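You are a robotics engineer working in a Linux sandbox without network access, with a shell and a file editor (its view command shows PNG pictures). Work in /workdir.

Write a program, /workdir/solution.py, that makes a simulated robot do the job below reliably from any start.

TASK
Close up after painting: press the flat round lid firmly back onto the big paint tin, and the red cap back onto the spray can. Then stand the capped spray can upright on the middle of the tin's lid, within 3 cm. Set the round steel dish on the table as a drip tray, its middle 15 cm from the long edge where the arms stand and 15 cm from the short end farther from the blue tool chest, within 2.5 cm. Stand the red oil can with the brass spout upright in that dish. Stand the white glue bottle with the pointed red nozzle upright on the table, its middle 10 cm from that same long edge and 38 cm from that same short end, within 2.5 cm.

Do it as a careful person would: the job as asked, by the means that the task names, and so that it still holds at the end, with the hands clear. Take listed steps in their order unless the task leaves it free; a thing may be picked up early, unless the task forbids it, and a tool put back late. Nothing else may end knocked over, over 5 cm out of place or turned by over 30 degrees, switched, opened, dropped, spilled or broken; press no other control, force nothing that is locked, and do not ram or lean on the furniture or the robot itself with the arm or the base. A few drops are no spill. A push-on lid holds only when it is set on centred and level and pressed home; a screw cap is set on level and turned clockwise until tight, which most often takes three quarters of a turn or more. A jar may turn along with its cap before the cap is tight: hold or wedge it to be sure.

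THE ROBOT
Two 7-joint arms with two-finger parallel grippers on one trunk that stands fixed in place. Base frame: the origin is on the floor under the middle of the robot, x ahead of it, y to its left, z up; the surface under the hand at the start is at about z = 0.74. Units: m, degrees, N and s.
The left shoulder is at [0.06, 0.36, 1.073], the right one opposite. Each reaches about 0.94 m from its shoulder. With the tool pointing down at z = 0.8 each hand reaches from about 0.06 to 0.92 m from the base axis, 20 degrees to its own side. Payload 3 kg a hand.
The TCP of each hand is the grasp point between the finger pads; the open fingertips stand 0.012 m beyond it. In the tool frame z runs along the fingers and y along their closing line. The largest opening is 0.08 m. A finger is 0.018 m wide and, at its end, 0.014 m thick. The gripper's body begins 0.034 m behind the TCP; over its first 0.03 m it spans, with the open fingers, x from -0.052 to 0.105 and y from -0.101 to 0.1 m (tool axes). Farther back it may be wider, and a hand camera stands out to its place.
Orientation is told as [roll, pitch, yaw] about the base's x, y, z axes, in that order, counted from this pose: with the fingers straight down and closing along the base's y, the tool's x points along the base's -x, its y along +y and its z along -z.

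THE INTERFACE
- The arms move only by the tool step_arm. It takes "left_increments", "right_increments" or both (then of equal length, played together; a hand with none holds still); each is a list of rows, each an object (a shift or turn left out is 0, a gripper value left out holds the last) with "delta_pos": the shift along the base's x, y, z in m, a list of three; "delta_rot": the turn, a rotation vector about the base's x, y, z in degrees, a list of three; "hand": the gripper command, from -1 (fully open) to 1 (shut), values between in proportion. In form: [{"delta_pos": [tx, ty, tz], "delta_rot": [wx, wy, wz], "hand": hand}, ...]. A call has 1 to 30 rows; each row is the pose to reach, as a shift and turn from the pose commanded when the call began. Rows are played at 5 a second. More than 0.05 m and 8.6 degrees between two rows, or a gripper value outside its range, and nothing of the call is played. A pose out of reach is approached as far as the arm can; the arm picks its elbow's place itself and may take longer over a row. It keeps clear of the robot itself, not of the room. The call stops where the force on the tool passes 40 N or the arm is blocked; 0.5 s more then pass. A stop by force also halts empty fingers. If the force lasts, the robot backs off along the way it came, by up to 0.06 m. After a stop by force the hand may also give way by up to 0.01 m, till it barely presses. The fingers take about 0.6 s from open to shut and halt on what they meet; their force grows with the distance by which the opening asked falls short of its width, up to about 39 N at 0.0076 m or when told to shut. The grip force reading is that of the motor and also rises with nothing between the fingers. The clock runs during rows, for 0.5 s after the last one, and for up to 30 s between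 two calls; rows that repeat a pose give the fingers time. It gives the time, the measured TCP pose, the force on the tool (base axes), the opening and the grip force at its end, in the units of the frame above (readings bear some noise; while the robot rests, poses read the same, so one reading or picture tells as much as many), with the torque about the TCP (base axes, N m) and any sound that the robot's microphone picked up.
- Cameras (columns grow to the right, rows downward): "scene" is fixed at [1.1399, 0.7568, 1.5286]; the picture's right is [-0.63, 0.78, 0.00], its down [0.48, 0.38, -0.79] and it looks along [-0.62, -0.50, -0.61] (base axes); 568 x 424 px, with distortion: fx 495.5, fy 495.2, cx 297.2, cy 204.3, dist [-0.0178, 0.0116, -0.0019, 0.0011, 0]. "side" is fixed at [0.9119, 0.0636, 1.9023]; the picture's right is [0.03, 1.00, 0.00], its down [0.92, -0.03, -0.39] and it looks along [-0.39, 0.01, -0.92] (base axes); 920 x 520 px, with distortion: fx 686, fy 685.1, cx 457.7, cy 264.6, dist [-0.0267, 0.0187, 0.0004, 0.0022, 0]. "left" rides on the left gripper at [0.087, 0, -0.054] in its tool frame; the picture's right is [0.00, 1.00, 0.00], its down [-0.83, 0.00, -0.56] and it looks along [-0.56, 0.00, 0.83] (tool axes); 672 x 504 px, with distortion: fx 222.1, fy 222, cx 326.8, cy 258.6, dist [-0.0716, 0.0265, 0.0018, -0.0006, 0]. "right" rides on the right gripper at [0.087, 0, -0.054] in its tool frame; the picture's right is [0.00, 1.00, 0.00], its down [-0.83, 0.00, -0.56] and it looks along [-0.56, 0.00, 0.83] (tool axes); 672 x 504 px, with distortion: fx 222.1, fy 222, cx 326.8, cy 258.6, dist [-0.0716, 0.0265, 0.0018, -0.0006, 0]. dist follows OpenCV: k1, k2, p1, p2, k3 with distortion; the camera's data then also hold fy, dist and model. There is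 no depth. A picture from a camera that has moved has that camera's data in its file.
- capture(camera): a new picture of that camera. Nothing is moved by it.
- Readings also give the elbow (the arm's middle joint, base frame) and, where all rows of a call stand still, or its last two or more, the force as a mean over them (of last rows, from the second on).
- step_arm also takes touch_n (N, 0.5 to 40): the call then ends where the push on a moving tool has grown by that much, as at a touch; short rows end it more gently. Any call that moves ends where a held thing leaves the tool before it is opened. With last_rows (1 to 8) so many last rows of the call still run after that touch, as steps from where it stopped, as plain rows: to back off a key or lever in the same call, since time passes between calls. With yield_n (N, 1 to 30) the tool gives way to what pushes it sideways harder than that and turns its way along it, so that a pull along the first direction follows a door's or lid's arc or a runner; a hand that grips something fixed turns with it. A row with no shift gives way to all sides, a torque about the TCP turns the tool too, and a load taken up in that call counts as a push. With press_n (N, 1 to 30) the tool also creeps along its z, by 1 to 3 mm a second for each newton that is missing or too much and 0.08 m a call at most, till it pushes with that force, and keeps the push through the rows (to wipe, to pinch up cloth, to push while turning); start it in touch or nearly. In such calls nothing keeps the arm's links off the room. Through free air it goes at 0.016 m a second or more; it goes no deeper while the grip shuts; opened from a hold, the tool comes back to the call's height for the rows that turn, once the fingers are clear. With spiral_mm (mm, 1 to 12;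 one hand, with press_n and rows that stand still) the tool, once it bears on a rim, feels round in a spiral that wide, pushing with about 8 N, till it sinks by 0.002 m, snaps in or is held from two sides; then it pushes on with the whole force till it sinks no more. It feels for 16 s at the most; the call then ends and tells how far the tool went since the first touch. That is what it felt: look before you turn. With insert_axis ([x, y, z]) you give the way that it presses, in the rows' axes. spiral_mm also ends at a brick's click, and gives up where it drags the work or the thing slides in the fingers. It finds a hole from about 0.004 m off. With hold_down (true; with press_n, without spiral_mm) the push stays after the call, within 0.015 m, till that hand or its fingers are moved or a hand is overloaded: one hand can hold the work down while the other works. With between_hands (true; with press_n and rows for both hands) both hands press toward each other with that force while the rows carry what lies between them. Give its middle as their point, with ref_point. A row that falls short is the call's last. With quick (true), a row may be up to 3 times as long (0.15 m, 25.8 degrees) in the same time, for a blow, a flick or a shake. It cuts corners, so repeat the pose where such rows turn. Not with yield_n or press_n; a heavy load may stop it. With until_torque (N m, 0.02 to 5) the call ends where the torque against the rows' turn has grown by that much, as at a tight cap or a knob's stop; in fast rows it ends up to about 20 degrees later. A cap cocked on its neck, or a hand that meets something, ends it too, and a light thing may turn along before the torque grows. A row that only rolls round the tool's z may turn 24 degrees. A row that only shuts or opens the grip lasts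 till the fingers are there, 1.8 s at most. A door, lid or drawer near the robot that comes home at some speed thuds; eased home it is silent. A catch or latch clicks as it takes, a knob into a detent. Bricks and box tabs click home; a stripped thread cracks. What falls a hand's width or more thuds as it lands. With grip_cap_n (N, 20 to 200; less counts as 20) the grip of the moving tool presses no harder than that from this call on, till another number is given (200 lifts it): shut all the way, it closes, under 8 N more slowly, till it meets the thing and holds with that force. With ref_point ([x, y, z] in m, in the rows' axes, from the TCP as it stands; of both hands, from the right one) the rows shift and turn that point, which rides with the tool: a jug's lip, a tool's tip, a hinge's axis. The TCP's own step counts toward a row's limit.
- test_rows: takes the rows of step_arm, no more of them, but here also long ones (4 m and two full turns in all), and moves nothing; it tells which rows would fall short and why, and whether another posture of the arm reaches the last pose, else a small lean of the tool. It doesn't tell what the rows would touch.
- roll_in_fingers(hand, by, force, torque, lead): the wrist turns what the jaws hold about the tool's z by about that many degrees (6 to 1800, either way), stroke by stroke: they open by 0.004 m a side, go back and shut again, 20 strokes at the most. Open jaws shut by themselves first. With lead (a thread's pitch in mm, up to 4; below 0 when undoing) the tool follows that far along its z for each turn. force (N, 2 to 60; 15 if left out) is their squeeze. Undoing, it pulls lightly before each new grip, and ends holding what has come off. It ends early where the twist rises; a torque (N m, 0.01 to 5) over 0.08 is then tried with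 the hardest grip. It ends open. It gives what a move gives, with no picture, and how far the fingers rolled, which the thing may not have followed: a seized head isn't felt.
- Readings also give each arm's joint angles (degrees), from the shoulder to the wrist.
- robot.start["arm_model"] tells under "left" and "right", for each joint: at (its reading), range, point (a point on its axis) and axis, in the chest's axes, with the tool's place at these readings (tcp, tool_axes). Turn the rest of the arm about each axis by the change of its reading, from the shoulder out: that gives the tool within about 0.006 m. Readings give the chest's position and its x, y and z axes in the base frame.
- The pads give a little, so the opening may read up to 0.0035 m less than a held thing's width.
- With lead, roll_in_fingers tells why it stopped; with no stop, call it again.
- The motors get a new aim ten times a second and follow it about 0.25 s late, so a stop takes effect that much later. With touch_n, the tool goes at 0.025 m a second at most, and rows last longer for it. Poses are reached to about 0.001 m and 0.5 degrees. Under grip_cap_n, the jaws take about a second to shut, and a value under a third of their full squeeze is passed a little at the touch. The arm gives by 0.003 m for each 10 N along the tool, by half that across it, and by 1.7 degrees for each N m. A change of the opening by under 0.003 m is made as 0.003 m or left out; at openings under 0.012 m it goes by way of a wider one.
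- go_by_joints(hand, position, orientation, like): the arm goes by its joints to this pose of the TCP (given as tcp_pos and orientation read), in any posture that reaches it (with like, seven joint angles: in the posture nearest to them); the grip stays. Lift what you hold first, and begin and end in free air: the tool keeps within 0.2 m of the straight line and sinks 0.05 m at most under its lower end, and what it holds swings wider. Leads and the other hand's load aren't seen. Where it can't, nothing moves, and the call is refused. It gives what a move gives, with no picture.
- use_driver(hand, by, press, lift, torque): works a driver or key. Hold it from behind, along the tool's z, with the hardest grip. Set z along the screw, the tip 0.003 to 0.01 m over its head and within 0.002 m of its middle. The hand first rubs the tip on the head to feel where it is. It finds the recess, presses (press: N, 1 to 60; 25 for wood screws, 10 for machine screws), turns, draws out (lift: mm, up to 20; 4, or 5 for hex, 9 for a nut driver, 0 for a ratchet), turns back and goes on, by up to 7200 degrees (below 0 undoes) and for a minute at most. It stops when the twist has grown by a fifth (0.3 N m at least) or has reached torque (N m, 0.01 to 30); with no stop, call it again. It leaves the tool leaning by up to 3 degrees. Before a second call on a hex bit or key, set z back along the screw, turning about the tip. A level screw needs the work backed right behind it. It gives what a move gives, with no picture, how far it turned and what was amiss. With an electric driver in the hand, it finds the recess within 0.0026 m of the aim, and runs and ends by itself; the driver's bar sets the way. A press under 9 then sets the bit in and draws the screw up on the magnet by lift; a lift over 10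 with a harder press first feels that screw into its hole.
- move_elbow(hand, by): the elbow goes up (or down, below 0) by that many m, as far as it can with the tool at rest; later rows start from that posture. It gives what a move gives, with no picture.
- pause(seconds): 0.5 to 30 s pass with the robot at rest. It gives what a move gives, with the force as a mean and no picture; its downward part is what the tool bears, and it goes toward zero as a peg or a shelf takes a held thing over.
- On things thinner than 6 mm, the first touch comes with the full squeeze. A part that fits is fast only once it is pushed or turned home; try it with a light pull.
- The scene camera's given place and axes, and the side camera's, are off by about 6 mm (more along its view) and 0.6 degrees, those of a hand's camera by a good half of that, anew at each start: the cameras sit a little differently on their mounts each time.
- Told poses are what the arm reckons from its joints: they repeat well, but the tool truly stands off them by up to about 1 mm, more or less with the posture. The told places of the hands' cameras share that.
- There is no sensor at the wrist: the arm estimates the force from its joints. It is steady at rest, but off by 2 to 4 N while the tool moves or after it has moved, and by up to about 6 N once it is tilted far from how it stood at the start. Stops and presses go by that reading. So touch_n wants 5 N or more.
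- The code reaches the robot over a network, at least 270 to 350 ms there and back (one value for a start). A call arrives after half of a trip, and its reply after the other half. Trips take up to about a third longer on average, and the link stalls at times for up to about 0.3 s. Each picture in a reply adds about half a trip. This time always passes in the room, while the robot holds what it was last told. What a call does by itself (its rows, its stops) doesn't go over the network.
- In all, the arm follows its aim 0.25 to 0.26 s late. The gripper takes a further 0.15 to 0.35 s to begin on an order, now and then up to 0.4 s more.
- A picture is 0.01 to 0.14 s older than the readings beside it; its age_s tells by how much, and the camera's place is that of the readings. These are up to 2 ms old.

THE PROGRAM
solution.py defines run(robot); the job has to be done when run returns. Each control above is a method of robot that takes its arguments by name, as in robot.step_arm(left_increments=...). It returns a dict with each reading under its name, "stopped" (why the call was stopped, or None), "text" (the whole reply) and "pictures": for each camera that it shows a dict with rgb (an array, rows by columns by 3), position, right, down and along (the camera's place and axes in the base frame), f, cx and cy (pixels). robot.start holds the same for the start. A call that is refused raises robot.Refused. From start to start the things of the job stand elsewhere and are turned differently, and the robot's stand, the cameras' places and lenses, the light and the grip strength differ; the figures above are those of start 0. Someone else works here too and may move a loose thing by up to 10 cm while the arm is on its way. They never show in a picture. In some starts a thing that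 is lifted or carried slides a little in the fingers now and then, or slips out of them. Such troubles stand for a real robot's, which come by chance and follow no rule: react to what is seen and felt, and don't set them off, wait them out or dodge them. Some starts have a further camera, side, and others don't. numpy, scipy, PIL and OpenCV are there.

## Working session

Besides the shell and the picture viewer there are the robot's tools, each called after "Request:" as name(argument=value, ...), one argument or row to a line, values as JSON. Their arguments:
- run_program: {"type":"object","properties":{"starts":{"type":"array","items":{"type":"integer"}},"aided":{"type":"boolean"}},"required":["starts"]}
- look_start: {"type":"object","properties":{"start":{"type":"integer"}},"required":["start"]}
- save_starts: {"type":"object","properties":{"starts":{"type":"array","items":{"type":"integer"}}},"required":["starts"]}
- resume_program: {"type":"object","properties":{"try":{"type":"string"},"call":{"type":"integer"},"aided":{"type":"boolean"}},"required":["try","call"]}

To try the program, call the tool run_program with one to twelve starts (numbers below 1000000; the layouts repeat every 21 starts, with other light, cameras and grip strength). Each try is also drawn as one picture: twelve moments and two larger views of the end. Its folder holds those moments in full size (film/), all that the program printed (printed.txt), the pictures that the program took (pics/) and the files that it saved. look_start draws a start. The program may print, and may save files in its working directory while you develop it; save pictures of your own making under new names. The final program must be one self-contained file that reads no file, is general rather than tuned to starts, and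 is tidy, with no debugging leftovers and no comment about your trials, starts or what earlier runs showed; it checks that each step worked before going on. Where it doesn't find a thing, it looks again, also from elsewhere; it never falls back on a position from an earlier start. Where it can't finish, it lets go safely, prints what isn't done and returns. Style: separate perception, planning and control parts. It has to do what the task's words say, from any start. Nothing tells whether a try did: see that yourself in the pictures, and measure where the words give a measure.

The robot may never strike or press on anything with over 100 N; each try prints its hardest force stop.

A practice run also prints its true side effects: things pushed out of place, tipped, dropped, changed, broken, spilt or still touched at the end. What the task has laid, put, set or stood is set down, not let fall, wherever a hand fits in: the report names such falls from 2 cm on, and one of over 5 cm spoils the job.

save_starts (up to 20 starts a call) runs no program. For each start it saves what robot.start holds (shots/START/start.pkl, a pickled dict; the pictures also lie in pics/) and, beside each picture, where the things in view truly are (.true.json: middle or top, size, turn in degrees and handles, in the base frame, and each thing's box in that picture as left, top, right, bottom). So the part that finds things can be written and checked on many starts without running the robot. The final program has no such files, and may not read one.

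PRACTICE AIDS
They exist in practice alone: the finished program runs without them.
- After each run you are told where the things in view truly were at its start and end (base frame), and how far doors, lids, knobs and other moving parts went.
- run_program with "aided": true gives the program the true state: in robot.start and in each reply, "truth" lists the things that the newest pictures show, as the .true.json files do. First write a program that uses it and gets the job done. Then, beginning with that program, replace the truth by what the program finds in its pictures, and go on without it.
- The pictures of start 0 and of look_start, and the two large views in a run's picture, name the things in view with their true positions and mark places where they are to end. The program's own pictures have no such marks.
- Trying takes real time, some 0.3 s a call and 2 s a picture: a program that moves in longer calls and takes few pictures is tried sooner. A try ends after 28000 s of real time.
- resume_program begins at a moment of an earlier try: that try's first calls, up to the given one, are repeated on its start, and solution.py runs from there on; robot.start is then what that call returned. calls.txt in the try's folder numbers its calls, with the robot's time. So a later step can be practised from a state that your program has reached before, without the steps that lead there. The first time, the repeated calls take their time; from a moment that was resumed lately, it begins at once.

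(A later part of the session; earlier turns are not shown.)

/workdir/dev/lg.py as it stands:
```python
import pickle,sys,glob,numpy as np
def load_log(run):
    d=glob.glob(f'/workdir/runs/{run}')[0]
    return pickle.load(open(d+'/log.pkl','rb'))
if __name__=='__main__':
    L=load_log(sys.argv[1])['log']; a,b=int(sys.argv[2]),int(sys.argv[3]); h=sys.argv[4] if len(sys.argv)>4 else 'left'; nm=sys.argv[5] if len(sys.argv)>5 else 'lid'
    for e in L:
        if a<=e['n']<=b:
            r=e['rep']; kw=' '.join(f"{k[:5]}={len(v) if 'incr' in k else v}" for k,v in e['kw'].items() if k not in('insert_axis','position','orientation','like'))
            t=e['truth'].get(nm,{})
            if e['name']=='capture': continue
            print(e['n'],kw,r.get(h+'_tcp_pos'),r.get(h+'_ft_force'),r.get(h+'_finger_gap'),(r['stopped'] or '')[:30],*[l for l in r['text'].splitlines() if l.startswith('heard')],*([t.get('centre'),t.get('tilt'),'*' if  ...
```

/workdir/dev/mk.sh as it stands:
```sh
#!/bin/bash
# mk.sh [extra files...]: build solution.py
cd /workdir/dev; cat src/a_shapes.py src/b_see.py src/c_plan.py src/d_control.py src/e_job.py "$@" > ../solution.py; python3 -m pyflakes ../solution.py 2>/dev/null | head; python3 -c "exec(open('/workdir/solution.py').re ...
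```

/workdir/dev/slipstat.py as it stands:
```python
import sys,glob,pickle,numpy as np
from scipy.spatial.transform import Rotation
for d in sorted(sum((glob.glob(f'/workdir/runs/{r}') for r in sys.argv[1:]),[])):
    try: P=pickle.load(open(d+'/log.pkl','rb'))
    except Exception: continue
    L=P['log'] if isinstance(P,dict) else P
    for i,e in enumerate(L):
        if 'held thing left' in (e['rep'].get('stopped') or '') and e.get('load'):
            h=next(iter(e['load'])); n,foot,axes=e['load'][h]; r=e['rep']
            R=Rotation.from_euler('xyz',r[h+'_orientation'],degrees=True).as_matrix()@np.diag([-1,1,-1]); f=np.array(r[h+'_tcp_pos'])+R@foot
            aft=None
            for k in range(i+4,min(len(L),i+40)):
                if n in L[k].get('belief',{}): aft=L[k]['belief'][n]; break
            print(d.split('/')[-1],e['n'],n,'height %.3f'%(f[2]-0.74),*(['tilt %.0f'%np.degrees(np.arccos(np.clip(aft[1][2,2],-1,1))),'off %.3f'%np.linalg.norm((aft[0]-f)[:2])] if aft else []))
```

View /workdir/dev/v/a.png

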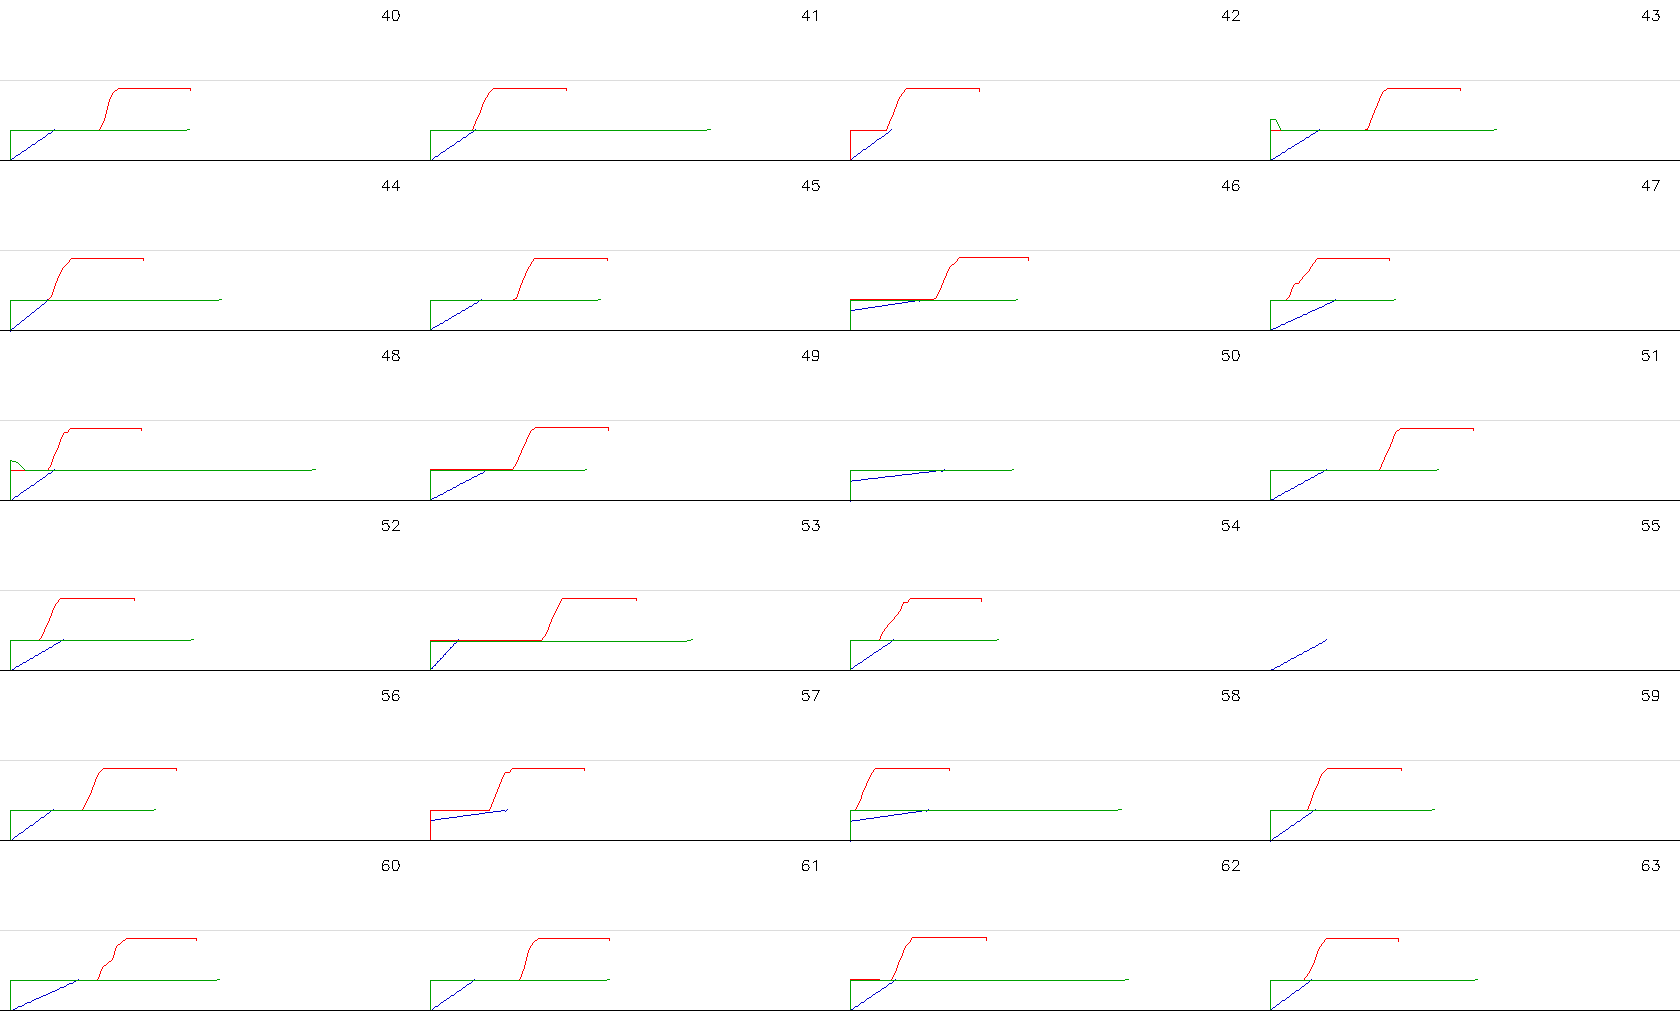

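```bash
cd /workdir/dev; ./mk.sh spy.py
```

```text
2026 ../solution.py
```

Request:
run_program(
  starts=[74,55,68,50,19,57,76,77,78,79,80,81],
)

```text
start 74: the program ran to its end; ended at 363 s after 192 calls; force stops 0; side effects: none; picture: runs/030_start74/film.png
truly, at the start (base frame, m): paint tin middle [0.682, 0.387, 0.818], turned 73.0 degrees; spray can middle [0.53, -0.067, 0.829], turned -172.0 degrees; lid middle [0.49, 0.34, 0.742], turned -90.0 degrees; steel parts dish middle [0.468, -0.319, 0.761], turned 61.0 degrees; table front strip top [0.51, 0.17, 0.74], turned -90.0 degrees; oil can middle [0.652, 0.091, 0.833], turned -139.0 degrees; parts dish top [0.468, -0.319, 0.754], turned 61.0 degrees; glue bottle middle [0.829, 0.237, 0.827], turned 57.0 degrees; lid middle [0.5, 0.18, 0.766], turned -90.0 degrees; red test probe middle [0.741, -0.138, 0.773], turned 155.0 degrees; wall switch middle [0.737, -0.121, 0.756], turned -98.0 degrees; red test lead middle [0.77, -0.137, 0.765]; red lead plug middle [0.756, -0.172, 0.744], turned 146.0 degrees; black test lead middle [0.764, -0.133, 0.747]; spare lead with a bare end middle [0.806, -0.119, 0.767]; black lead plug middle [0.82, -0.111, 0.744], turned 80.0 degrees
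truly, at the end (base frame, m): paint tin middle [0.682, 0.387, 0.818], turned 73.0 degrees; spray can middle [0.683, 0.387, 0.99], turned -142.0 degrees; lid middle [0.682, 0.387, 0.899], turned -114.0 degrees; steel parts dish middle [0.531, -0.254, 0.761], turned 66.0 degrees; table front strip top [0.51, 0.17, 0.74], turned -90.0 degrees; oil can middle [0.557, -0.243, 0.847], turned -154.0 degrees; parts dish top [0.531, -0.254, 0.754], turned 66.0 degrees; glue bottle middle [0.492, -0.025, 0.827], turned -8.0 degrees
truly, parts that move: multimeter dial turns from -60 (shut) to 60 (open) degrees: -60 at the start, -60 to -60 on the way, -60 at the end; wall switch toggle turns from -26 (shut) to 26 (open) degrees: -26 at the start, -26 to -26 on the way, -26 at the end

start 55: the program ran to its end; ended at 407 s after 211 calls; force stops 0; side effects: none; picture: runs/030_start55/film.png
truly, at the start (base frame, m): paint tin middle [0.699, 0.396, 0.818], turned -96.0 degrees; spray can middle [0.596, 0.14, 0.829], turned 63.0 degrees; lid middle [0.49, 0.34, 0.742], turned -90.0 degrees; steel parts dish middle [0.612, -0.306, 0.761], turned 5.0 degrees; table front strip top [0.51, 0.17, 0.74], turned -90.0 degrees; oil can middle [0.468, -0.047, 0.833], turned 39.0 degrees; parts dish top [0.612, -0.306, 0.754], turned 5.0 degrees; glue bottle middle [0.8, 0.226, 0.827], turned -66.0 degrees; lid middle [0.5, 0.18, 0.766], turned -90.0 degrees
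truly, at the end (base frame, m): paint tin middle [0.699, 0.396, 0.818], turned -96.0 degrees; spray can middle [0.7, 0.396, 0.99], turned 78.0 degrees; lid middle [0.699, 0.396, 0.899], turned -114.0 degrees; steel parts dish middle [0.532, -0.256, 0.761], turned -1.0 degrees; table front strip top [0.51, 0.17, 0.74], turned -90.0 degrees; oil can middle [0.505, -0.267, 0.847], turned 24.0 degrees; parts dish top [0.532, -0.256, 0.754], turned -1.0 degrees; glue bottle middle [0.482, -0.024, 0.827], turned 174.0 degrees
truly, parts that move: multimeter dial turns from -60 (shut) to 60 (open) degrees: -60 at the start, -60 to -60 on the way, -60 at the end; wall switch toggle turns from -26 (shut) to 26 (open) degrees: -26 at the start, -26 to -26 on the way, -26 at the end
84 Trouble: the cap left the left hand

start 68: the program ran to its end; ended at 376 s after 191 calls; force stops 0; side effects: none; picture: runs/030_start68/film.png
truly, at the start (base frame, m): paint tin middle [0.807, 0.334, 0.818], turned -74.0 degrees; spray can middle [0.43, -0.092, 0.829], turned 71.0 degrees; lid middle [0.49, 0.34, 0.742], turned -90.0 degrees; steel parts dish middle [0.605, -0.338, 0.761], turned -110.0 degrees; table front strip top [0.51, 0.17, 0.74], turned -90.0 degrees; oil can middle [0.595, -0.036, 0.833], turned -92.0 degrees; parts dish top [0.605, -0.338, 0.754], turned -110.0 degrees; glue bottle middle [0.689, 0.009, 0.827], turned 134.0 degrees; red test probe middle [0.741, -0.137, 0.773], turned 155.0 degrees; wall switch middle [0.737, -0.121, 0.756], turned -98.0 degrees; lid middle [0.5, 0.18, 0.766], turned -90.0 degrees; red test lead middle [0.77, -0.136, 0.765]; red lead plug middle [0.756, -0.172, 0.744], turned 146.0 degrees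; black test lead middle [0.764, -0.133, 0.747]; spare lead with a bare end middle [0.806, -0.119, 0.767]; black lead plug middle [0.82, -0.111, 0.744], turned 80.0 degrees
truly, at the end (base frame, m): paint tin middle [0.807, 0.334, 0.818], turned -74.0 degrees; spray can middle [0.808, 0.332, 0.99], turned 71.0 degrees; lid middle [0.807, 0.334, 0.899], turned -125.0 degrees; steel parts dish middle [0.532, -0.256, 0.761], turned -109.0 degrees; table front strip top [0.51, 0.17, 0.74], turned -90.0 degrees; oil can middle [0.559, -0.242, 0.847], turned -151.0 degrees; parts dish top [0.532, -0.256, 0.754], turned -109.0 degrees; glue bottle middle [0.482, -0.026, 0.827], turned 164.0 degrees
truly, parts that move: multimeter dial turns from -60 (shut) to 60 (open) degrees: -60 at the start, -60 to -60 on the way, -60 at the end; wall switch toggle turns from -26 (shut) to 26 (open) degrees: -26 at the start, -26 to -26 on the way, -26 at the end

start 50: the program ran to its end; ended at 354 s after 189 calls; force stops 0; side effects: none; picture: runs/030_start50/film.png
truly, at the start (base frame, m): paint tin middle [0.811, 0.374, 0.818], turned -59.0 degrees; spray can middle [0.564, 0.124, 0.829], turned 169.0 degrees; lid middle [0.54, 0.39, 0.742], turned -90.0 degrees; steel parts dish middle [0.717, -0.289, 0.761], turned -175.0 degrees; table front strip top [0.56, 0.22, 0.74], turned -90.0 degrees; oil can middle [0.535, 0.005, 0.833], turned -164.0 degrees; parts dish top [0.717, -0.289, 0.754], turned -175.0 degrees; glue bottle middle [0.763, 0.17, 0.827], turned -21.0 degrees; lid middle [0.55, 0.23, 0.766], turned -90.0 degrees; red test probe middle [0.791, -0.088, 0.773], turned 155.0 degrees; wall switch middle [0.787, -0.071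, 0.756], turned -98.0 degrees; red test lead middle [0.82, -0.087, 0.765]
truly, at the end (base frame, m): paint tin middle [0.811, 0.374, 0.818], turned -59.0 degrees; spray can middle [0.81, 0.374, 0.988], turned -177.0 degrees; lid middle [0.81, 0.377, 0.897], turned -124.0 degrees; steel parts dish middle [0.582, -0.206, 0.761], turned -179.0 degrees; table front strip top [0.56, 0.22, 0.74], turned -90.0 degrees; oil can middle [0.609, -0.2, 0.847], turned -165.0 degrees; parts dish top [0.582, -0.206, 0.754], turned -179.0 degrees; glue bottle middle [0.532, 0.022, 0.827], turned 9.0 degrees
truly, parts that move: wall switch toggle turns from -26 (shut) to 26 (open) degrees: -26 at the start, -26 to -26 on the way, -26 at the end; multimeter dial turns from -60 (shut) to 60 (open) degrees: -60 at the start, -60 to -60 on the way, -60 at the end; chrome tape hook slides from 0 (shut) to 950 (open) mm: -0 at the start, -0 to -0 on the way, -0 at the end; large diagonal pliers handle turns from 0 (shut) to 32 (open) degrees: 0 at the start, 0 to 0 on the way, 0 at the end

start 19: the program ran to its end; ended at 369 s after 187 calls; force stops 0; side effects: none; picture: runs/030_start19/film.png
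truly, at the start (base frame, m): paint tin middle [0.897, 0.345, 0.818], turned 30.0 degrees; spray can middle [0.555, -0.077, 0.829], turned -58.0 degrees; lid middle [0.59, 0.34, 0.742], turned -90.0 degrees; steel parts dish middle [0.623, -0.331, 0.761], turned 1.0 degrees; table front strip top [0.61, 0.17, 0.74], turned -90.0 degrees; oil can middle [0.717, 0.005, 0.833], turned 99.0 degrees; parts dish top [0.623, -0.331, 0.754], turned 1.0 degrees; glue bottle middle [0.826, 0.145, 0.827], turned -81.0 degrees; lid middle [0.6, 0.18, 0.766], turned -90.0 degrees
truly, at the end (base frame, m): paint tin middle [0.897, 0.345, 0.818], turned 30.0 degrees; spray can middle [0.898, 0.345, 0.99], turned -27.0 degrees; lid middle [0.897, 0.345, 0.899], turned -114.0 degrees; steel parts dish middle [0.632, -0.257, 0.761], turned 0.0 degrees; table front strip top [0.61, 0.17, 0.74], turned -90.0 degrees; oil can middle [0.606, -0.269, 0.847], turned 25.0 degrees; glue bottle middle [0.583, -0.025, 0.827], turned -81.0 degrees
truly, parts that move: wall switch toggle turns from -26 (shut) to 26 (open) degrees: -26 at the start, -26 to -26 on the way, -26 at the end; multimeter dial turns from -60 (shut) to 60 (open) degrees: -60 at the start, -60 to -60 on the way, -60 at the end

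start 57: the program ran to its end; ended at 449 s after 224 calls; force stops 0; side effects: none; picture: runs/030_start57/film.png
truly, at the start (base frame, m): paint tin middle [0.721, 0.314, 0.818], turned -20.0 degrees; spray can middle [0.368, -0.151, 0.829], turned -84.0 degrees; lid middle [0.39, 0.29, 0.742], turned -90.0 degrees; steel parts dish middle [0.527, -0.392, 0.761], turned -176.0 degrees; table front strip top [0.41, 0.12, 0.74], turned -90.0 degrees; oil can middle [0.498, -0.086, 0.833], turned 74.0 degrees; parts dish top [0.527, -0.392, 0.754], turned -176.0 degrees; glue bottle middle [0.619, 0.138, 0.827], turned 115.0 degrees; red test probe middle [0.641, -0.188, 0.773], turned 155.0 degrees; lid middle [0.4, 0.13, 0.766], turned -90.0 degrees; wall switch middle [0.637, -0.171, 0.756], turned -98.0 degrees; red test lead middle [0.67, -0.187, 0.765]; spare lead with a bare end middle [0.706, -0.169, 0.767]; black test lead middle [0.664, -0.183, 0.747]; red lead plug middle [0.656, -0.222, 0.744], turned 146.0 degrees
truly, at the end (base frame, m): paint tin middle [0.721, 0.314, 0.818], turned -20.0 degrees; spray can middle [0.722, 0.313, 0.99], turned -83.0 degrees; lid middle [0.721, 0.314, 0.899], turned -127.0 degrees; steel parts dish middle [0.434, -0.306, 0.761], turned -176.0 degrees; table front strip top [0.41, 0.12, 0.74], turned -90.0 degrees; oil can middle [0.426, -0.336, 0.847], turned 74.0 degrees; parts dish top [0.434, -0.306, 0.754], turned -176.0 degrees; glue bottle middle [0.382, -0.076, 0.827], turned -175.0 degrees
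truly, parts that move: wall switch toggle turns from -26 (shut) to 26 (open) degrees: -26 at the start, -26 to -26 on the way, -26 at the end; multimeter dial turns from -60 (shut) to 60 (open) degrees: -60 at the start, -60 to -60 on the way, -60 at the end; large diagonal pliers handle turns from 0 (shut) to 32 (open) degrees: 0 at the start, 0 to 0 on the way, 0 at the end; chrome tape hook slides from 0 (shut) to 950 (open) mm: -0 at the start, -0 to -0 on the way, -0 at the end; chrome tape lock slides from 0 (shut) to 5 (open) mm: 0 at the start, 0 to 0 on the way, 0 at the end
189 Trouble: the glue left the right hand

start 76: the program ran to its end; ended at 362 s after 192 calls; force stops 0; side effects: none; picture: runs/030_start76/film.png
truly, at the start (base frame, m): paint tin middle [0.699, 0.396, 0.818], turned -96.0 degrees; spray can middle [0.596, 0.14, 0.829], turned 63.0 degrees; lid middle [0.49, 0.34, 0.742], turned -90.0 degrees; steel parts dish middle [0.612, -0.306, 0.761], turned 5.0 degrees; table front strip top [0.51, 0.17, 0.74], turned -90.0 degrees; oil can middle [0.468, -0.047, 0.833], turned 39.0 degrees; parts dish top [0.612, -0.306, 0.754], turned 5.0 degrees; glue bottle middle [0.8, 0.226, 0.827], turned -66.0 degrees; lid middle [0.5, 0.18, 0.766], turned -90.0 degrees; red test probe middle [0.741, -0.138, 0.773], turned 155.0 degrees; wall switch toggle middle [0.723, -0.114, 0.756], turned to -26.0 degrees (shut -26.0, open 26.0); wall switch middle [0.737, -0.121, 0.756], turned -98.0 degrees; red test lead middle [0.77, -0.137, 0.765]; red lead plug middle [0.756, -0.172, 0.744], turned 146.0 degrees
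truly, at the end (base frame, m): paint tin middle [0.699, 0.396, 0.818], turned -96.0 degrees; spray can middle [0.7, 0.397, 0.988], turned 63.0 degrees; lid middle [0.697, 0.399, 0.897], turned -117.0 degrees; steel parts dish middle [0.531, -0.256, 0.761], turned 0.0 degrees; table front strip top [0.51, 0.17, 0.74], turned -90.0 degrees; oil can middle [0.505, -0.268, 0.847], turned 24.0 degrees; parts dish top [0.531, -0.256, 0.754], turned 0.0 degrees; glue bottle middle [0.481, -0.024, 0.827], turned 174.0 degrees
truly, parts that move: wall switch toggle turns from -26 (shut) to 26 (open) degrees: -26 at the start, -26 to -26 on the way, -26 at the end; multimeter dial turns from -60 (shut) to 60 (open) degrees: -60 at the start, -60 to -60 on the way, -60 at the end; chrome tape hook slides from 0 (shut) to 950 (open) mm: -0 at the start, -0 to -0 on the way, -0 at the end

start 77: the program ran to its end; ended at 296 s after 132 calls; force stops 9, the hardest at 108 N; side effects: none; picture: runs/030_start77/film.png
truly, at the start (base frame, m): paint tin middle [0.682, 0.358, 0.818], turned 13.0 degrees; spray can middle [0.433, 0.017, 0.829], turned -162.0 degrees; lid middle [0.49, 0.34, 0.742], turned -90.0 degrees; steel parts dish middle [0.575, -0.313, 0.761], turned 90.0 degrees; table front strip top [0.51, 0.17, 0.74], turned -90.0 degrees; oil can middle [0.562, -0.008, 0.833], turned 96.0 degrees; parts dish top [0.575, -0.313, 0.754], turned 90.0 degrees; glue bottle middle [0.718, 0.03, 0.827], turned 59.0 degrees; red test probe middle [0.741, -0.137, 0.773], turned 155.0 degrees; wall switch middle [0.737, -0.121, 0.756], turned -98.0 degrees; red test lead middle [0.77, -0.136, 0.765]; black test lead middle [0.764, -0.133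, 0.747]; red lead plug middle [0.756, -0.172, 0.744], turned 146.0 degrees; spare lead with a bare end middle [0.806, -0.119, 0.767]; lid middle [0.5, 0.18, 0.766], turned -90.0 degrees; black lead plug middle [0.82, -0.111, 0.744], turned 80.0 degrees
truly, at the end (base frame, m): paint tin middle [0.682, 0.358, 0.818], turned 13.0 degrees; spray can middle [0.453, 0.17, 0.829], turned -159.0 degrees; lid middle [0.682, 0.358, 0.899], turned -115.0 degrees; steel parts dish middle [0.575, -0.313, 0.761], turned 90.0 degrees; table front strip top [0.51, 0.17, 0.74], turned -90.0 degrees; oil can middle [0.562, -0.008, 0.833], turned 96.0 degrees; parts dish top [0.575, -0.313, 0.754], turned 90.0 degrees; glue bottle middle [0.718, 0.03, 0.827], turned 59.0 degrees
truly, parts that move: multimeter dial turns from -60 (shut) to 60 (open) degrees: -60 at the start, -60 to -60 on the way, -60 at the end; wall switch toggle turns from -26 (shut) to 26 (open) degrees: -26 at the start, -26 to -26 on the way, -26 at the end
94 Trouble: the cap did not snap on
98 Trouble: not seen where expected: the can
103 Trouble: stopped in row 13 (left hand): the force on the tool passed its limit at 108 N (the readings are from after the stop); the commanded pose is now the measured one
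110 Trouble: stopped in row 6 (left hand): the force on the tool passed its limit at 40 N (the readings are from after the stop); the commanded pose is now the measured one
117 Trouble: stopped in row 6 (left hand): the force on the tool passed its limit at 41 N (the readings are from after the stop); the commanded pose is now the measured one
124 Trouble: stopped in row 6 (left hand): the force on the tool passed its limit at 40 N (the readings are from after the stop); the commanded pose is now the measured one
126 Traceback (most recent call last):
  File "solution.py", line 2014, in do
    try: _do(self)
         ~~~^^^^^^
  File "solution.py", line 1528, in do
    self.attempt(self.take_step, name)
    ~~~~~~~~~~~~^^^^^^^^^^^^^^^^^^^^^^
  File "solution.py", line 1543, in attempt
    raise Trouble("the arms keep being stopped on their way")
<run_path>.Trouble: the arms keep being stopped on their way

126 Trouble: the arms keep being stopped on their way
132 Not done: press the cap onto the spray can.
132 Not done: stand the capped spray can on the tin's lid.
132 Not done: set the dish in its place.
132 Not done: stand the oil can in the dish.
132 Not done: stand the glue bottle in its place.

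start 78: the program ran to its end; ended at 730 s after 325 calls; force stops 1, the hardest at 40 N; side effects: glue bottle tipped; picture: runs/030_start78/film.png
truly, at the start (base frame, m): paint tin middle [0.721, 0.314, 0.818], turned -20.0 degrees; spray can middle [0.368, -0.151, 0.829], turned -84.0 degrees; lid middle [0.39, 0.29, 0.742], turned -90.0 degrees; steel parts dish middle [0.527, -0.392, 0.761], turned -176.0 degrees; table front strip top [0.41, 0.12, 0.74], turned -90.0 degrees; oil can middle [0.498, -0.086, 0.833], turned 74.0 degrees; parts dish top [0.527, -0.392, 0.754], turned -176.0 degrees; glue bottle middle [0.619, 0.138, 0.827], turned 115.0 degrees; red test probe middle [0.641, -0.188, 0.773], turned 155.0 degrees; wall switch toggle middle [0.623, -0.164, 0.756], turned to -26.0 degrees (shut -26.0, open 26.0); red test lead middle [0.67, -0.187, 0.765]; wall switch middle [0.637, -0.171, 0.756], turned -98.0 degrees; lid middle [0.4, 0.13, 0.766], turned -90.0 degrees; red lead plug middle [0.656, -0.222, 0.744], turned 146.0 degrees; black test lead middle [0.664, -0.183, 0.747]; spare lead with a bare end middle [0.706, -0.169, 0.767]
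truly, at the end (base frame, m): paint tin middle [0.721, 0.314, 0.818], turned -20.0 degrees; spray can middle [0.722, 0.313, 0.988], turned -84.0 degrees; lid middle [0.72, 0.316, 0.897], turned -117.0 degrees; steel parts dish middle [0.432, -0.306, 0.761], turned -176.0 degrees; table front strip top [0.41, 0.12, 0.74], turned -90.0 degrees; oil can middle [0.423, -0.335, 0.847], turned 74.0 degrees; parts dish top [0.432, -0.306, 0.754], turned -176.0 degrees; glue bottle middle [0.429, -0.134, 0.761], turned 174.0 degrees
truly, parts that move: wall switch toggle turns from -26 (shut) to 26 (open) degrees: -26 at the start, -26 to -26 on the way, -26 at the end; multimeter dial turns from -60 (shut) to 60 (open) degrees: -60 at the start, -60 to -60 on the way, -60 at the end; large diagonal pliers handle turns from 0 (shut) to 32 (open) degrees: 0 at the start, 0 to 0 on the way, 0 at the end; chrome tape hook slides from 0 (shut) to 950 (open) mm: -0 at the start, -0 to -0 on the way, -0 at the end; chrome tape lock slides from 0 (shut) to 5 (open) mm: 0 at the start, 0 to 0 on the way, 0 at the end
203 Trouble: the glue left the right hand
237 Trouble: no hand has room to move the glue
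250 Trouble: no hand has room to move the glue
265 Trouble: no hand has room to move the glue
278 Trouble: no hand has room to move the glue
289 Trouble: no hand has room to move the glue
300 Trouble: no hand has room to move the glue
313 Trouble: no hand has room to move the glue
325 Not done: stand the glue bottle in its place.

start 79: the program ran to its end; ended at 417 s after 202 calls; force stops 0; side effects: none; picture: runs/030_start79/film.png
truly, at the start (base frame, m): paint tin middle [0.6, 0.291, 0.818], turned 119.0 degrees; spray can middle [0.36, -0.028, 0.829], turned -118.0 degrees; lid middle [0.39, 0.29, 0.742], turned -90.0 degrees; steel parts dish middle [0.55, -0.36, 0.761], turned -90.0 degrees; table front strip top [0.41, 0.12, 0.74], turned -90.0 degrees; oil can middle [0.389, -0.161, 0.833], turned 173.0 degrees; parts dish top [0.55, -0.36, 0.754], turned -90.0 degrees; glue bottle middle [0.749, 0.189, 0.827], turned -106.0 degrees; red test probe middle [0.641, -0.188, 0.773], turned 155.0 degrees; wall switch toggle middle [0.623, -0.164, 0.756], turned to -26.0 degrees (shut -26.0, open 26.0); wall switch middle [0.637, -0.171, 0.756], turned -98.0 degrees; red test lead middle [0.67, -0.187, 0.765]; lid middle [0.4, 0.13, 0.766], turned -90.0 degrees; red lead plug middle [0.656, -0.222, 0.744], turned 146.0 degrees; black test lead middle [0.664, -0.183, 0.747]; spare lead with a bare end middle [0.706, -0.169, 0.767]
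truly, at the end (base frame, m): paint tin middle [0.6, 0.291, 0.818], turned 119.0 degrees; spray can middle [0.602, 0.29, 0.99], turned -103.0 degrees; lid middle [0.6, 0.291, 0.899], turned -125.0 degrees; steel parts dish middle [0.433, -0.306, 0.761], turned -92.0 degrees; table front strip top [0.41, 0.12, 0.74], turned -90.0 degrees; oil can middle [0.461, -0.31, 0.847], turned 173.0 degrees; parts dish top [0.433, -0.306, 0.754], turned -92.0 degrees; glue bottle middle [0.384, -0.074, 0.827], turned -61.0 degrees
truly, parts that move: wall switch toggle turns from -26 (shut) to 26 (open) degrees: -26 at the start, -26 to -26 on the way, -26 at the end; multimeter dial turns from -60 (shut) to 60 (open) degrees: -60 at the start, -60 to -60 on the way, -60 at the end; large diagonal pliers handle turns from 0 (shut) to 32 (open) degrees: 0 at the start, 0 to 0 on the way, 0 at the end; chrome tape hook slides from 0 (shut) to 950 (open) mm: -0 at the start, -0 to -0 on the way, -0 at the end; chrome tape lock slides from 0 (shut) to 5 (open) mm: 0 at the start, 0 to 0 on the way, 0 at the end; socket case lid turns from 0 (shut) to 165 (open) degrees: -0 at the start, -0 to -0 on the way, -0 at the end

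start 80: the program ran to its end; ended at 468 s after 238 calls; force stops 0; side effects: none; picture: runs/030_start80/film.png
truly, at the start (base frame, m): paint tin middle [0.876, 0.362, 0.818], turned -99.0 degrees; spray can middle [0.697, 0.149, 0.829], turned 128.0 degrees; lid middle [0.59, 0.34, 0.742], turned -90.0 degrees; steel parts dish middle [0.569, -0.297, 0.761], turned -161.0 degrees; table front strip top [0.61, 0.17, 0.74], turned -90.0 degrees; oil can middle [0.676, -0.041, 0.833], turned -12.0 degrees; parts dish top [0.569, -0.297, 0.754], turned -161.0 degrees; glue bottle middle [0.814, 0.116, 0.827], turned 81.0 degrees; lid middle [0.6, 0.18, 0.766], turned -90.0 degrees; red test probe middle [0.841, -0.137, 0.773], turned 155.0 degrees; wall switch middle [0.837, -0.121, 0.756], turned -98.0 degrees; red test lead middle [0.87, -0.136, 0.765]; red lead plug middle [0.856, -0.172, 0.744], turned 146.0 degrees; black test lead middle [0.864, -0.133, 0.747]; spare lead with a bare end middle [0.906, -0.119, 0.767]; black lead plug middle [0.92, -0.111, 0.744], turned 80.0 degrees
truly, at the end (base frame, m): paint tin middle [0.876, 0.362, 0.818], turned -99.0 degrees; spray can middle [0.876, 0.362, 0.99], turned 144.0 degrees; lid middle [0.876, 0.362, 0.899], turned -114.0 degrees; steel parts dish middle [0.634, -0.255, 0.761], turned -157.0 degrees; table front strip top [0.61, 0.17, 0.74], turned -90.0 degrees; oil can middle [0.605, -0.257, 0.847], turned 4.0 degrees; glue bottle middle [0.584, -0.026, 0.827], turned 72.0 degrees
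truly, parts that move: wall switch toggle turns from -26 (shut) to 26 (open) degrees: -26 at the start, -26 to -26 on the way, -26 at the end; multimeter dial turns from -60 (shut) to 60 (open) degrees: -60 at the start, -60 to -60 on the way, -60 at the end; chrome tape hook slides from 0 (shut) to 950 (open) mm: -0 at the start, -0 to -0 on the way, -0 at the end
189 Trouble: the glue left the left hand
206 Trouble: the glue left the left hand

start 81: the program ran to its end; ended at 413 s after 209 calls; force stops 0; side effects: none; picture: runs/030_start81/film.png
truly, at the start (base frame, m): paint tin middle [0.829, 0.269, 0.818], turned -164.0 degrees; spray can middle [0.446, 0.008, 0.829], turned 48.0 degrees; lid middle [0.49, 0.29, 0.742], turned -90.0 degrees; steel parts dish middle [0.57, -0.198, 0.761], turned -161.0 degrees; table front strip top [0.51, 0.12, 0.74], turned -90.0 degrees; oil can middle [0.629, 0.018, 0.833], turned -98.0 degrees; parts dish top [0.57, -0.198, 0.754], turned -161.0 degrees; glue bottle middle [0.693, 0.201, 0.827], turned -103.0 degrees; lid middle [0.5, 0.13, 0.766], turned -90.0 degrees; red test probe middle [0.741, -0.187, 0.773], turned 155.0 degrees
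truly, at the end (base frame, m): paint tin middle [0.829, 0.269, 0.818], turned -164.0 degrees; spray can middle [0.831, 0.269, 0.99], turned 48.0 degrees; lid middle [0.829, 0.269, 0.899], turned -124.0 degrees; steel parts dish middle [0.532, -0.306, 0.761], turned -155.0 degrees; table front strip top [0.51, 0.12, 0.74], turned -90.0 degrees; oil can middle [0.558, -0.295, 0.847], turned -158.0 degrees; parts dish top [0.532, -0.306, 0.754], turned -155.0 degrees; glue bottle middle [0.481, -0.077, 0.827], turned -103.0 degrees
truly, parts that move: multimeter dial turns from -60 (shut) to 60 (open) degrees: -60 at the start, -60 to -60 on the way, -60 at the end; wall switch toggle turns from -26 (shut) to 26 (open) degrees: -26 at the start, -26 to -26 on the way, -26 at the end; chrome tape hook slides from 0 (shut) to 950 (open) mm: -0 at the start, -0 to -0 on the way, -0 at the end
107 Trouble: the capped can left the left hand
```

```bash
cd /workdir/dev; awk -F'[][ ]' '$2>=70 && $2<=112' ../runs/030_start77/say.txt | cut -c1-220; python3 lg.py 030_start77 76 112 left cap | cut -c1-220
```

```text
[71 151.4]     step_arm close_tin/press_lid ['heard: snap']
[74 158.3]     go_by_joints cap_can/bring/pick/reach_for [] [-8.6, -0.7, 30.6, 101.2, 0.4, 79.3, -8.0] from [-8.6, -0.7, 30.6, 101.2, 0.4, 79.3, -8.0]
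[78 163.6] cap_can/bring/pick SIGHT {'cap': (1.49, 1.92)}
[78 163.6] cap_can/bring/pick cap True [1.49, 1.49, 0.35, 1.11] [0.5005 0.1809 0.74  ] tilt 0 d [1.2 0.5 0. ]
[82 167.3] cap_can/bring/pick SIGHT {'cap': (1.49, 1.46)}
[82 167.3] cap_can/bring/pick cap True [1.48, 1.49, 0.38, 1.49] [0.5012 0.1806 0.74  ] tilt 0 d [ 0.7 -0.3  0. ]
[88 179.1] cap_can/bring cap True [1.2, 0.95, 1.06] [0.432  0.0194 0.9603] tilt 1 d [0.  2.3 2.3]
[88 179.1] cap_can/bring SIGHT {'can': (1.2, 2.45)}
[88 179.1] cap_can/bring can True [1.16, 1.16, 0.59, 0.26] [0.4341 0.0171 0.74  ] tilt 0 d [ 2.3 -0.4  0. ]
[90 183.1]     step_arm cap_can/bring ['heard: snap']
[94 197.1] *** Trouble: the cap did not snap on
[98 198.6] cap_can/bring cap True [1.04, 0.59, 0.73] [0.4343 0.0185 0.9568] tilt 1 d [-0.5  0.9 -2.3]
[98 198.6] cap_can/bring SIGHT {'can': (0.48, 2.36)}
[98 198.6] cap_can/bring can False [0.47, 0.46, 0.48, 0.29] [0.4341 0.0171 0.74  ] tilt 0 d [0. 0. 0.]
[98 198.6] *** Trouble: not seen where expected: the can
[101 198.6] find_lost_things can False [0.49, 0.46, 0.24, 0.48, 0.51, 0.58, 0.52]
[103 218.2] *** Trouble: stopped in row 13 (left hand): the force on the tool passed its limit at 108 N (the readings are from after the stop); the commanded pose is now the measured one
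[108 222.6] find_lost_things can False [0.07, 0.47, 0.3, 0.23, 0.56, 0.46, 0.53]
[110 236.9] *** Trouble: stopped in row 6 (left hand): the force on the tool passed its limit at 40 N (the readings are from after the stop); the commanded pose is now the measured one
79 left_=4 [0.5004, 0.1812, 0.8074] [0.6, -0.9, 0.2] 0.0799 
83 left_=9 touch=6.0 [0.501, 0.1812, 0.7671] [-0.8, -1.2, -0.7] 0.0799 
84 left_=1 [0.501, 0.1812, 0.7673] [-0.8, -1.1, -0.8] 0.0648 
85 left_=18 [0.4325, 0.0175, 0.9853] [0.5, -0.7, 0.7] 0.0648 
89 left_=2 [0.4344, 0.0159, 0.9832] [0.6, -0.8, 1.6] 0.0648 
90 left_=29 touch=6.0 [0.434, 0.0159, 0.9147] [-0.6, -1.3, -0.3] 0.0648 stopped in row 25 (left hand): heard: snap
91 left_=8 press=22 [0.435, 0.0143, 0.9145] [-3.4, -1.3, 22.5] 0.0648 
92 left_=8 press=30 [0.4355, 0.0138, 0.9141] [-5.6, -0.4, 29.9] 0.0648 
93 left_=6 [0.434, 0.0158, 0.9609] [0.7, -0.6, -3.7] 0.0648 
94 left_=2 [0.4357, 0.014, 0.975] [1.7, -0.8, -4.2] 0.0648 
95 left_=2 [0.4352, 0.0162, 0.9842] [1.1, -1.5, -3.6] 0.0648 
102 left_=16 [0.4602, 0.1748, 0.9061] [1.3, -0.7, -3.9] 0.0645 stopped in row 13 (left hand):
103 left_=8 [0.4542, 0.1762, 0.9856] [1.1, -0.6, -4.2] 0.0645 
104 left_=9 [0.4547, 0.1762, 0.9058] [-0.9, -0.7, -0.7] 0.0645 stopped in row 6 (left hand): 
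105 left_=8 [0.4548, 0.1769, 0.9824] [0.4, -1.1, -5.5] 0.0645 
109 left_=9 [0.4564, 0.1769, 0.9056] [0.3, -1.4, -2.1] 0.0645 stopped in row 6 (left hand): 
110 left_=8 [0.4545, 0.1766, 0.9827] [0.6, -0.8, -3.6] 0.0645 
111 left_=9 [0.4542, 0.1771, 0.9057] [0.8, -0.3, -1.7] 0.0645 stopped in row 6 (left hand): 
112 left_=8 [0.4557, 0.1763, 0.9831] [1.4, -0.3, -4.7] 0.0645 
```

View /workdir/runs/030_start77/film.png

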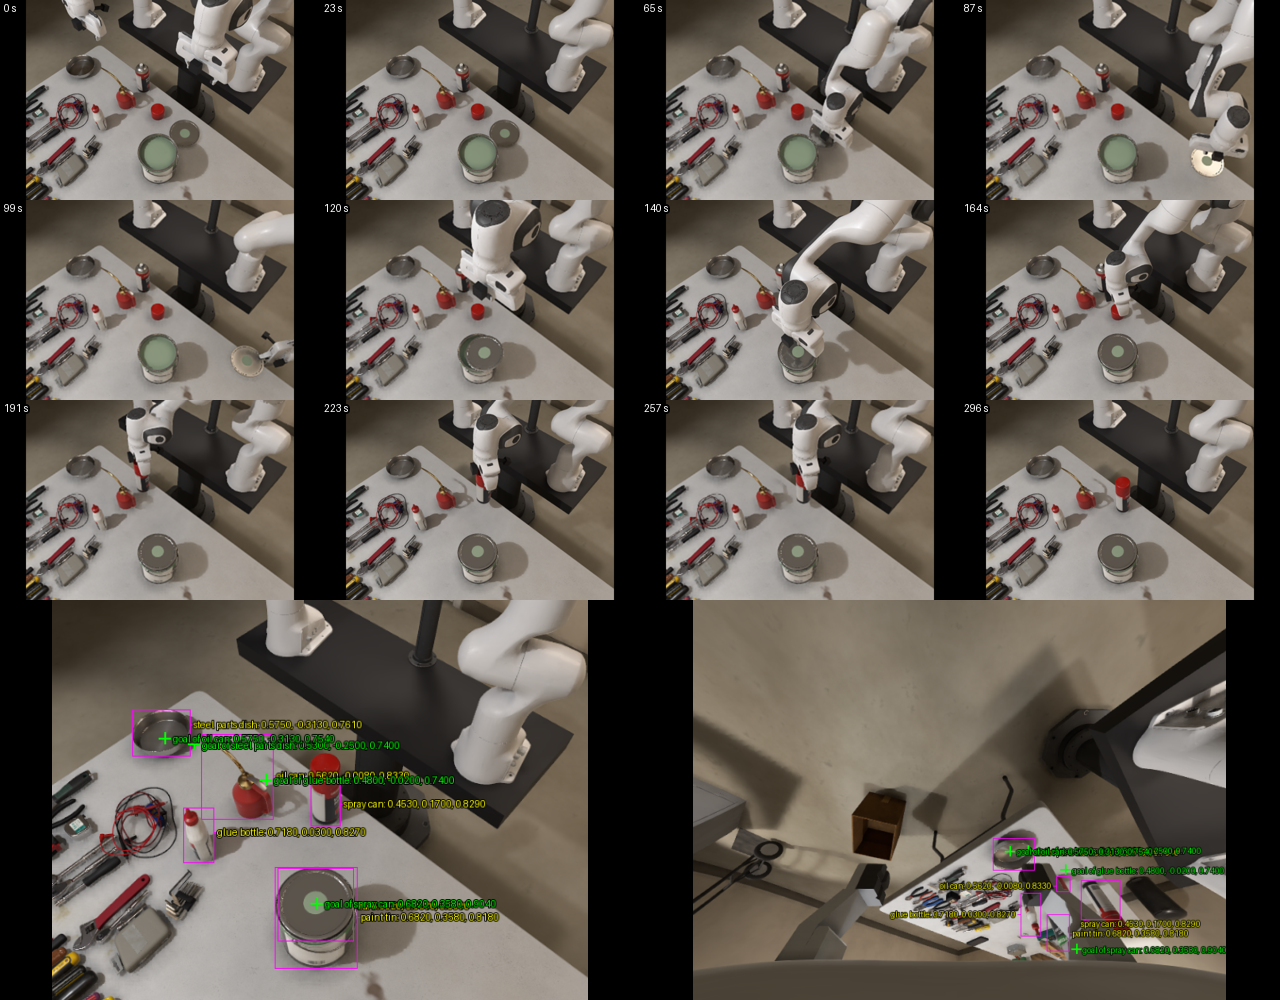

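```bash
cd /workdir/dev; awk -F'[][ ]' '$2>=185 && $2<=252' ../runs/030_start78/say.txt | cut -c1-220; python3 lg.py 030_start78 185 240 right glue | cut -c1-200; python3 slipstat.py '030*'
```

```text
[189 374.2] leave SIGHT {'oil': (1.13, 1.7)}
[189 374.2] leave oil True [1.19, 1.19, 1.19, 0.71] [ 0.4303 -0.3081  0.754 ] tilt 0 d [-0.6 -1.6  0. ]
[192 390.0]     go_by_joints bring/pick/reach_for [] [32.5, -0.6, 9.2, 101.3, -0.1, 79.3, -3.1] from [32.6, -0.1, 9.3, 100.6, -0.5, 80.2, -2.7]
[196 394.3] bring/pick SIGHT {'glue': (1.69, 1.34)}
[196 394.3] bring/pick glue True [1.73, 1.71, 0.38, 1.53] [0.6181 0.1363 0.74  ] tilt 0 d [-0.8 -1.4 -0. ]
[196 394.3] bring/pick oil False [0.97, 0.79, 0.35, 1.0] [ 0.4303 -0.3081  0.754 ] tilt 0 d [0. 0. 0.]
[200 399.4] bring/pick SIGHT {'glue': (1.81, 1.3)}
[200 399.4] bring/pick glue True [1.83, 1.83, 0.36, 0.3] [0.6185 0.1363 0.74  ] tilt 0 d [ 0.3  0.  -0. ]
[200 399.4] bring/pick oil False [0.93, 0.72, 0.56, 1.0] [ 0.4303 -0.3081  0.754 ] tilt 0 d [0. 0. 0.]
[203 411.8] *** Trouble: the glue left the right hand
[209 418.1] find_lost_things glue False [-0.01, 0.18, 0.44, 0.06, 0.54, 0.62, 0.3]
[211 436.8]     go_by_joints find_lost_things/look_round/reach_for [] [-85.8, 0.9, 134.0, 101.3, -0.6, 79.2, 81.8] from [-86.3, 1.0, 134.6, 101.4, -0.6, 79.1, 81.9]
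[215 448.7]     go_by_joints find_lost_things/look_round/reach_for [] [-51.0, 0.2, 92.7, 100.4, -0.3, 80.1, 0.3] from [-70.4, 1.5, 112.7, 101.2, -1.4, 79.4, 1.0]
[219 460.4]     go_by_joints find_lost_things/look_round/reach_for [] [26.9, -0.7, 8.3, 101.3, -0.2, 79.3, -81.1] from [-43.4, 35.3, 100.3, 98.3, -35.4, 89.7, -56.7]
[224 472.4] find_lost_things glue True [-0.04, 0.28, 0.13, 0.22, 1.66, 1.67, 1.16] [ 0.4449 -0.0504  0.7599] tilt 90
[226 496.5]     go_by_joints bring/pick/make_room/look_round/reach_for [] [3.3, -0.5, 41.1, 100.9, 0.2, 79.8, 80.4] from [3.3, -0.5, 41.2, 100.9, 0.2, 79.8, 80.4]
[230 505.6]     go_by_joints bring/pick/make_room/look_round/reach_for [] [7.0, -0.7, 31.6, 101.2, 0.6, 79.4, -0.1] from [7.0, -0.7, 31.5, 101.2, 0.6, 79.4, -0.1]
[237 520.1] bring/pick/make_room SIGHT {'glue': (1.61, 4.55)}
[237 520.1] bring/pick/make_room glue True [1.65, 0.13, 0.16, 0.22] [ 0.4409 -0.0494  0.7621] tilt 91 d [-4.   1.   2.2]
[237 520.1] *** Trouble: no hand has room to move the glue
[239 528.6]     go_by_joints bring/pick/make_room/look_round/reach_for [] [5.0, -0.7, 39.7, 101.2, 0.5, 79.3, 80.4] from [-12.1, -0.9, 56.6, 101.0, 0.8, 79.5, 80.3]
[243 538.2]     go_by_joints bring/pick/make_room/look_round/reach_for [] [8.7, -0.6, 30.2, 101.1, 0.6, 79.3, -0.5] from [8.7, -0.6, 30.2, 101.1, 0.5, 79.4, -0.6]
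[250 552.5] bring/pick/make_room SIGHT {'glue': (1.64, 4.55)}
[250 552.5] bring/pick/make_room glue True [1.66, 0.1, 0.24, 0.19] [ 0.4407 -0.0494  0.7637] tilt 92 d [-0.2 -0.   1.6]
[250 552.5] *** Trouble: no hand has room to move the glue
[252 560.7]     go_by_joints bring/pick/make_room/look_round/reach_for [] [-10.1, -1.0, 54.7, 101.2, 0.8, 79.2, 80.1] from [-10.1, -0.9, 54.7, 101.1, 0.7, 79.3, 80.2]
185 left_=1 [0.4296, -0.7592, 1.1397] [1.8, -0.2, -1.2] 0.0357 
186 left_=6 [0.4296, -0.7592, 1.1396] [1.6, -0.1, -1.2] 0.0357 
190 left_=29 [0.4296, -0.7592, 1.1397] [-0.1, 0.9, -1.5] 0.0357 
191 right=22 [0.4775, 0.0132, 1.1926] [-0.1, 0.2, 0.3] 0.0686 
192 hand=right [0.478, 0.0122, 1.1929] [-0.8, 0.8, -0.5] 0.0686 
193 right=11 [0.6187, 0.138, 0.9609] [-0.5, 1.1, -0.2] 0.0686 
197 right=4 [0.6183, 0.1366, 0.9206] [0.7, 1.1, 0.3] 0.0686 
201 right=9 touch=6.0 [0.6181, 0.1362, 0.881] [-1.2, 2.0, 0.2] 0.0686 
202 right=1 [0.618, 0.1363, 0.8807] [-1.3, 2.3, 0.1] 0.029 
203 right=19 [0.3936, -0.0647, 0.9102] [0.0, 0.3, -0.6] 0.0 stopped in row 18 (right hand)
204 right=1 [0.3936, -0.0648, 0.9102] [0.5, 1.0, -1.1] 0.0693 
205 right=5 [0.3938, -0.065, 0.9599] [0.9, 0.6, -1.6] 0.0693 
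206 secon=2 [0.3938, -0.0649, 0.9599] [1.1, 0.7, -1.6] 0.0693 
210 right=24 [0.4354, 0.0557, 1.1926] [1.0, -1.1, -0.9] 0.0801 
211 hand=right [0.4358, 0.0555, 1.1934] [1.4, -0.2, -0.7] 0.0801 
212 right=9 [0.3523, -0.0375, 1.0206] [0.5, 0.2, 1.2] 0.0801 
214 right=14 [0.4791, 0.0111, 1.1928] [-1.1, 0.9, -0.2] 0.0801 
215 hand=right [0.4802, 0.0119, 1.1932] [0.0, 0.6, -0.4] 0.0801 
216 right=10 [0.3573, -0.0968, 1.0203] [0.8, 0.4, -0.6] 0.0801 
218 right=14 [0.5194, -0.0363, 1.1932] [0.3, -0.2, -0.4] 0.0801 
219 hand=right [0.5177, -0.0381, 1.1932] [-0.1, 0.5, -0.5] 0.0801 
220 right=9 [0.4155, -0.1096, 1.0202] [0.0, -0.2, 0.5] 0.0801 
222 right=19 [0.4294, -0.7603, 1.1402] [-0.4, 0.0, -0.3] 0.0801 
225 right=22 [0.4591, 0.0326, 1.1933] [0.9, 0.5, -1.2] 0.0801 
226 hand=right [0.4592, 0.0326, 1.1932] [0.9, 0.5, -1.3] 0.0801 
227 right=8 [0.4045, -0.0208, 1.0405] [0.6, 0.2, 0.1] 0.0801 
229 right=14 [0.496, -0.0088, 1.1932] [0.1, 0.7, -0.8] 0.0801 
230 hand=right [0.496, -0.0088, 1.1931] [0.2, 0.7, -0.8] 0.0801 
231 right=9 [0.4059, -0.082, 1.0404] [1.1, 0.4, 1.2] 0.0801 
233 right=14 [0.4649, -0.0962, 1.0398] [-1.4, 0.7, -0.8] 0.0801 
235 right=19 [0.4293, -0.7603, 1.1395] [-0.1, 0.4, 0.9] 0.0801 
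238 right=22 [0.4566, 0.036, 1.1931] [0.5, -0.2, 0.1] 0.0801 
239 hand=right [0.4565, 0.0359, 1.1925] [0.2, 0.3, 0.5] 0.0801 
240 right=8 [0.4003, -0.0204, 1.0424] [1.1, 0.3, 0.7] 0.0801 
030_start55 84 cap height 0.113 tilt 0 off 0.041
030_start57 189 glue height 0.030 tilt 0 off 0.012
030_start78 203 glue height 0.030 tilt 90 off 0.053
030_start80 189 glue height 0.030 tilt 0 off 0.040
030_start80 206 glue height 0.029 tilt 0 off 0.075
030_start81 107 capped can height 0.111 tilt 0 off 0.004
```

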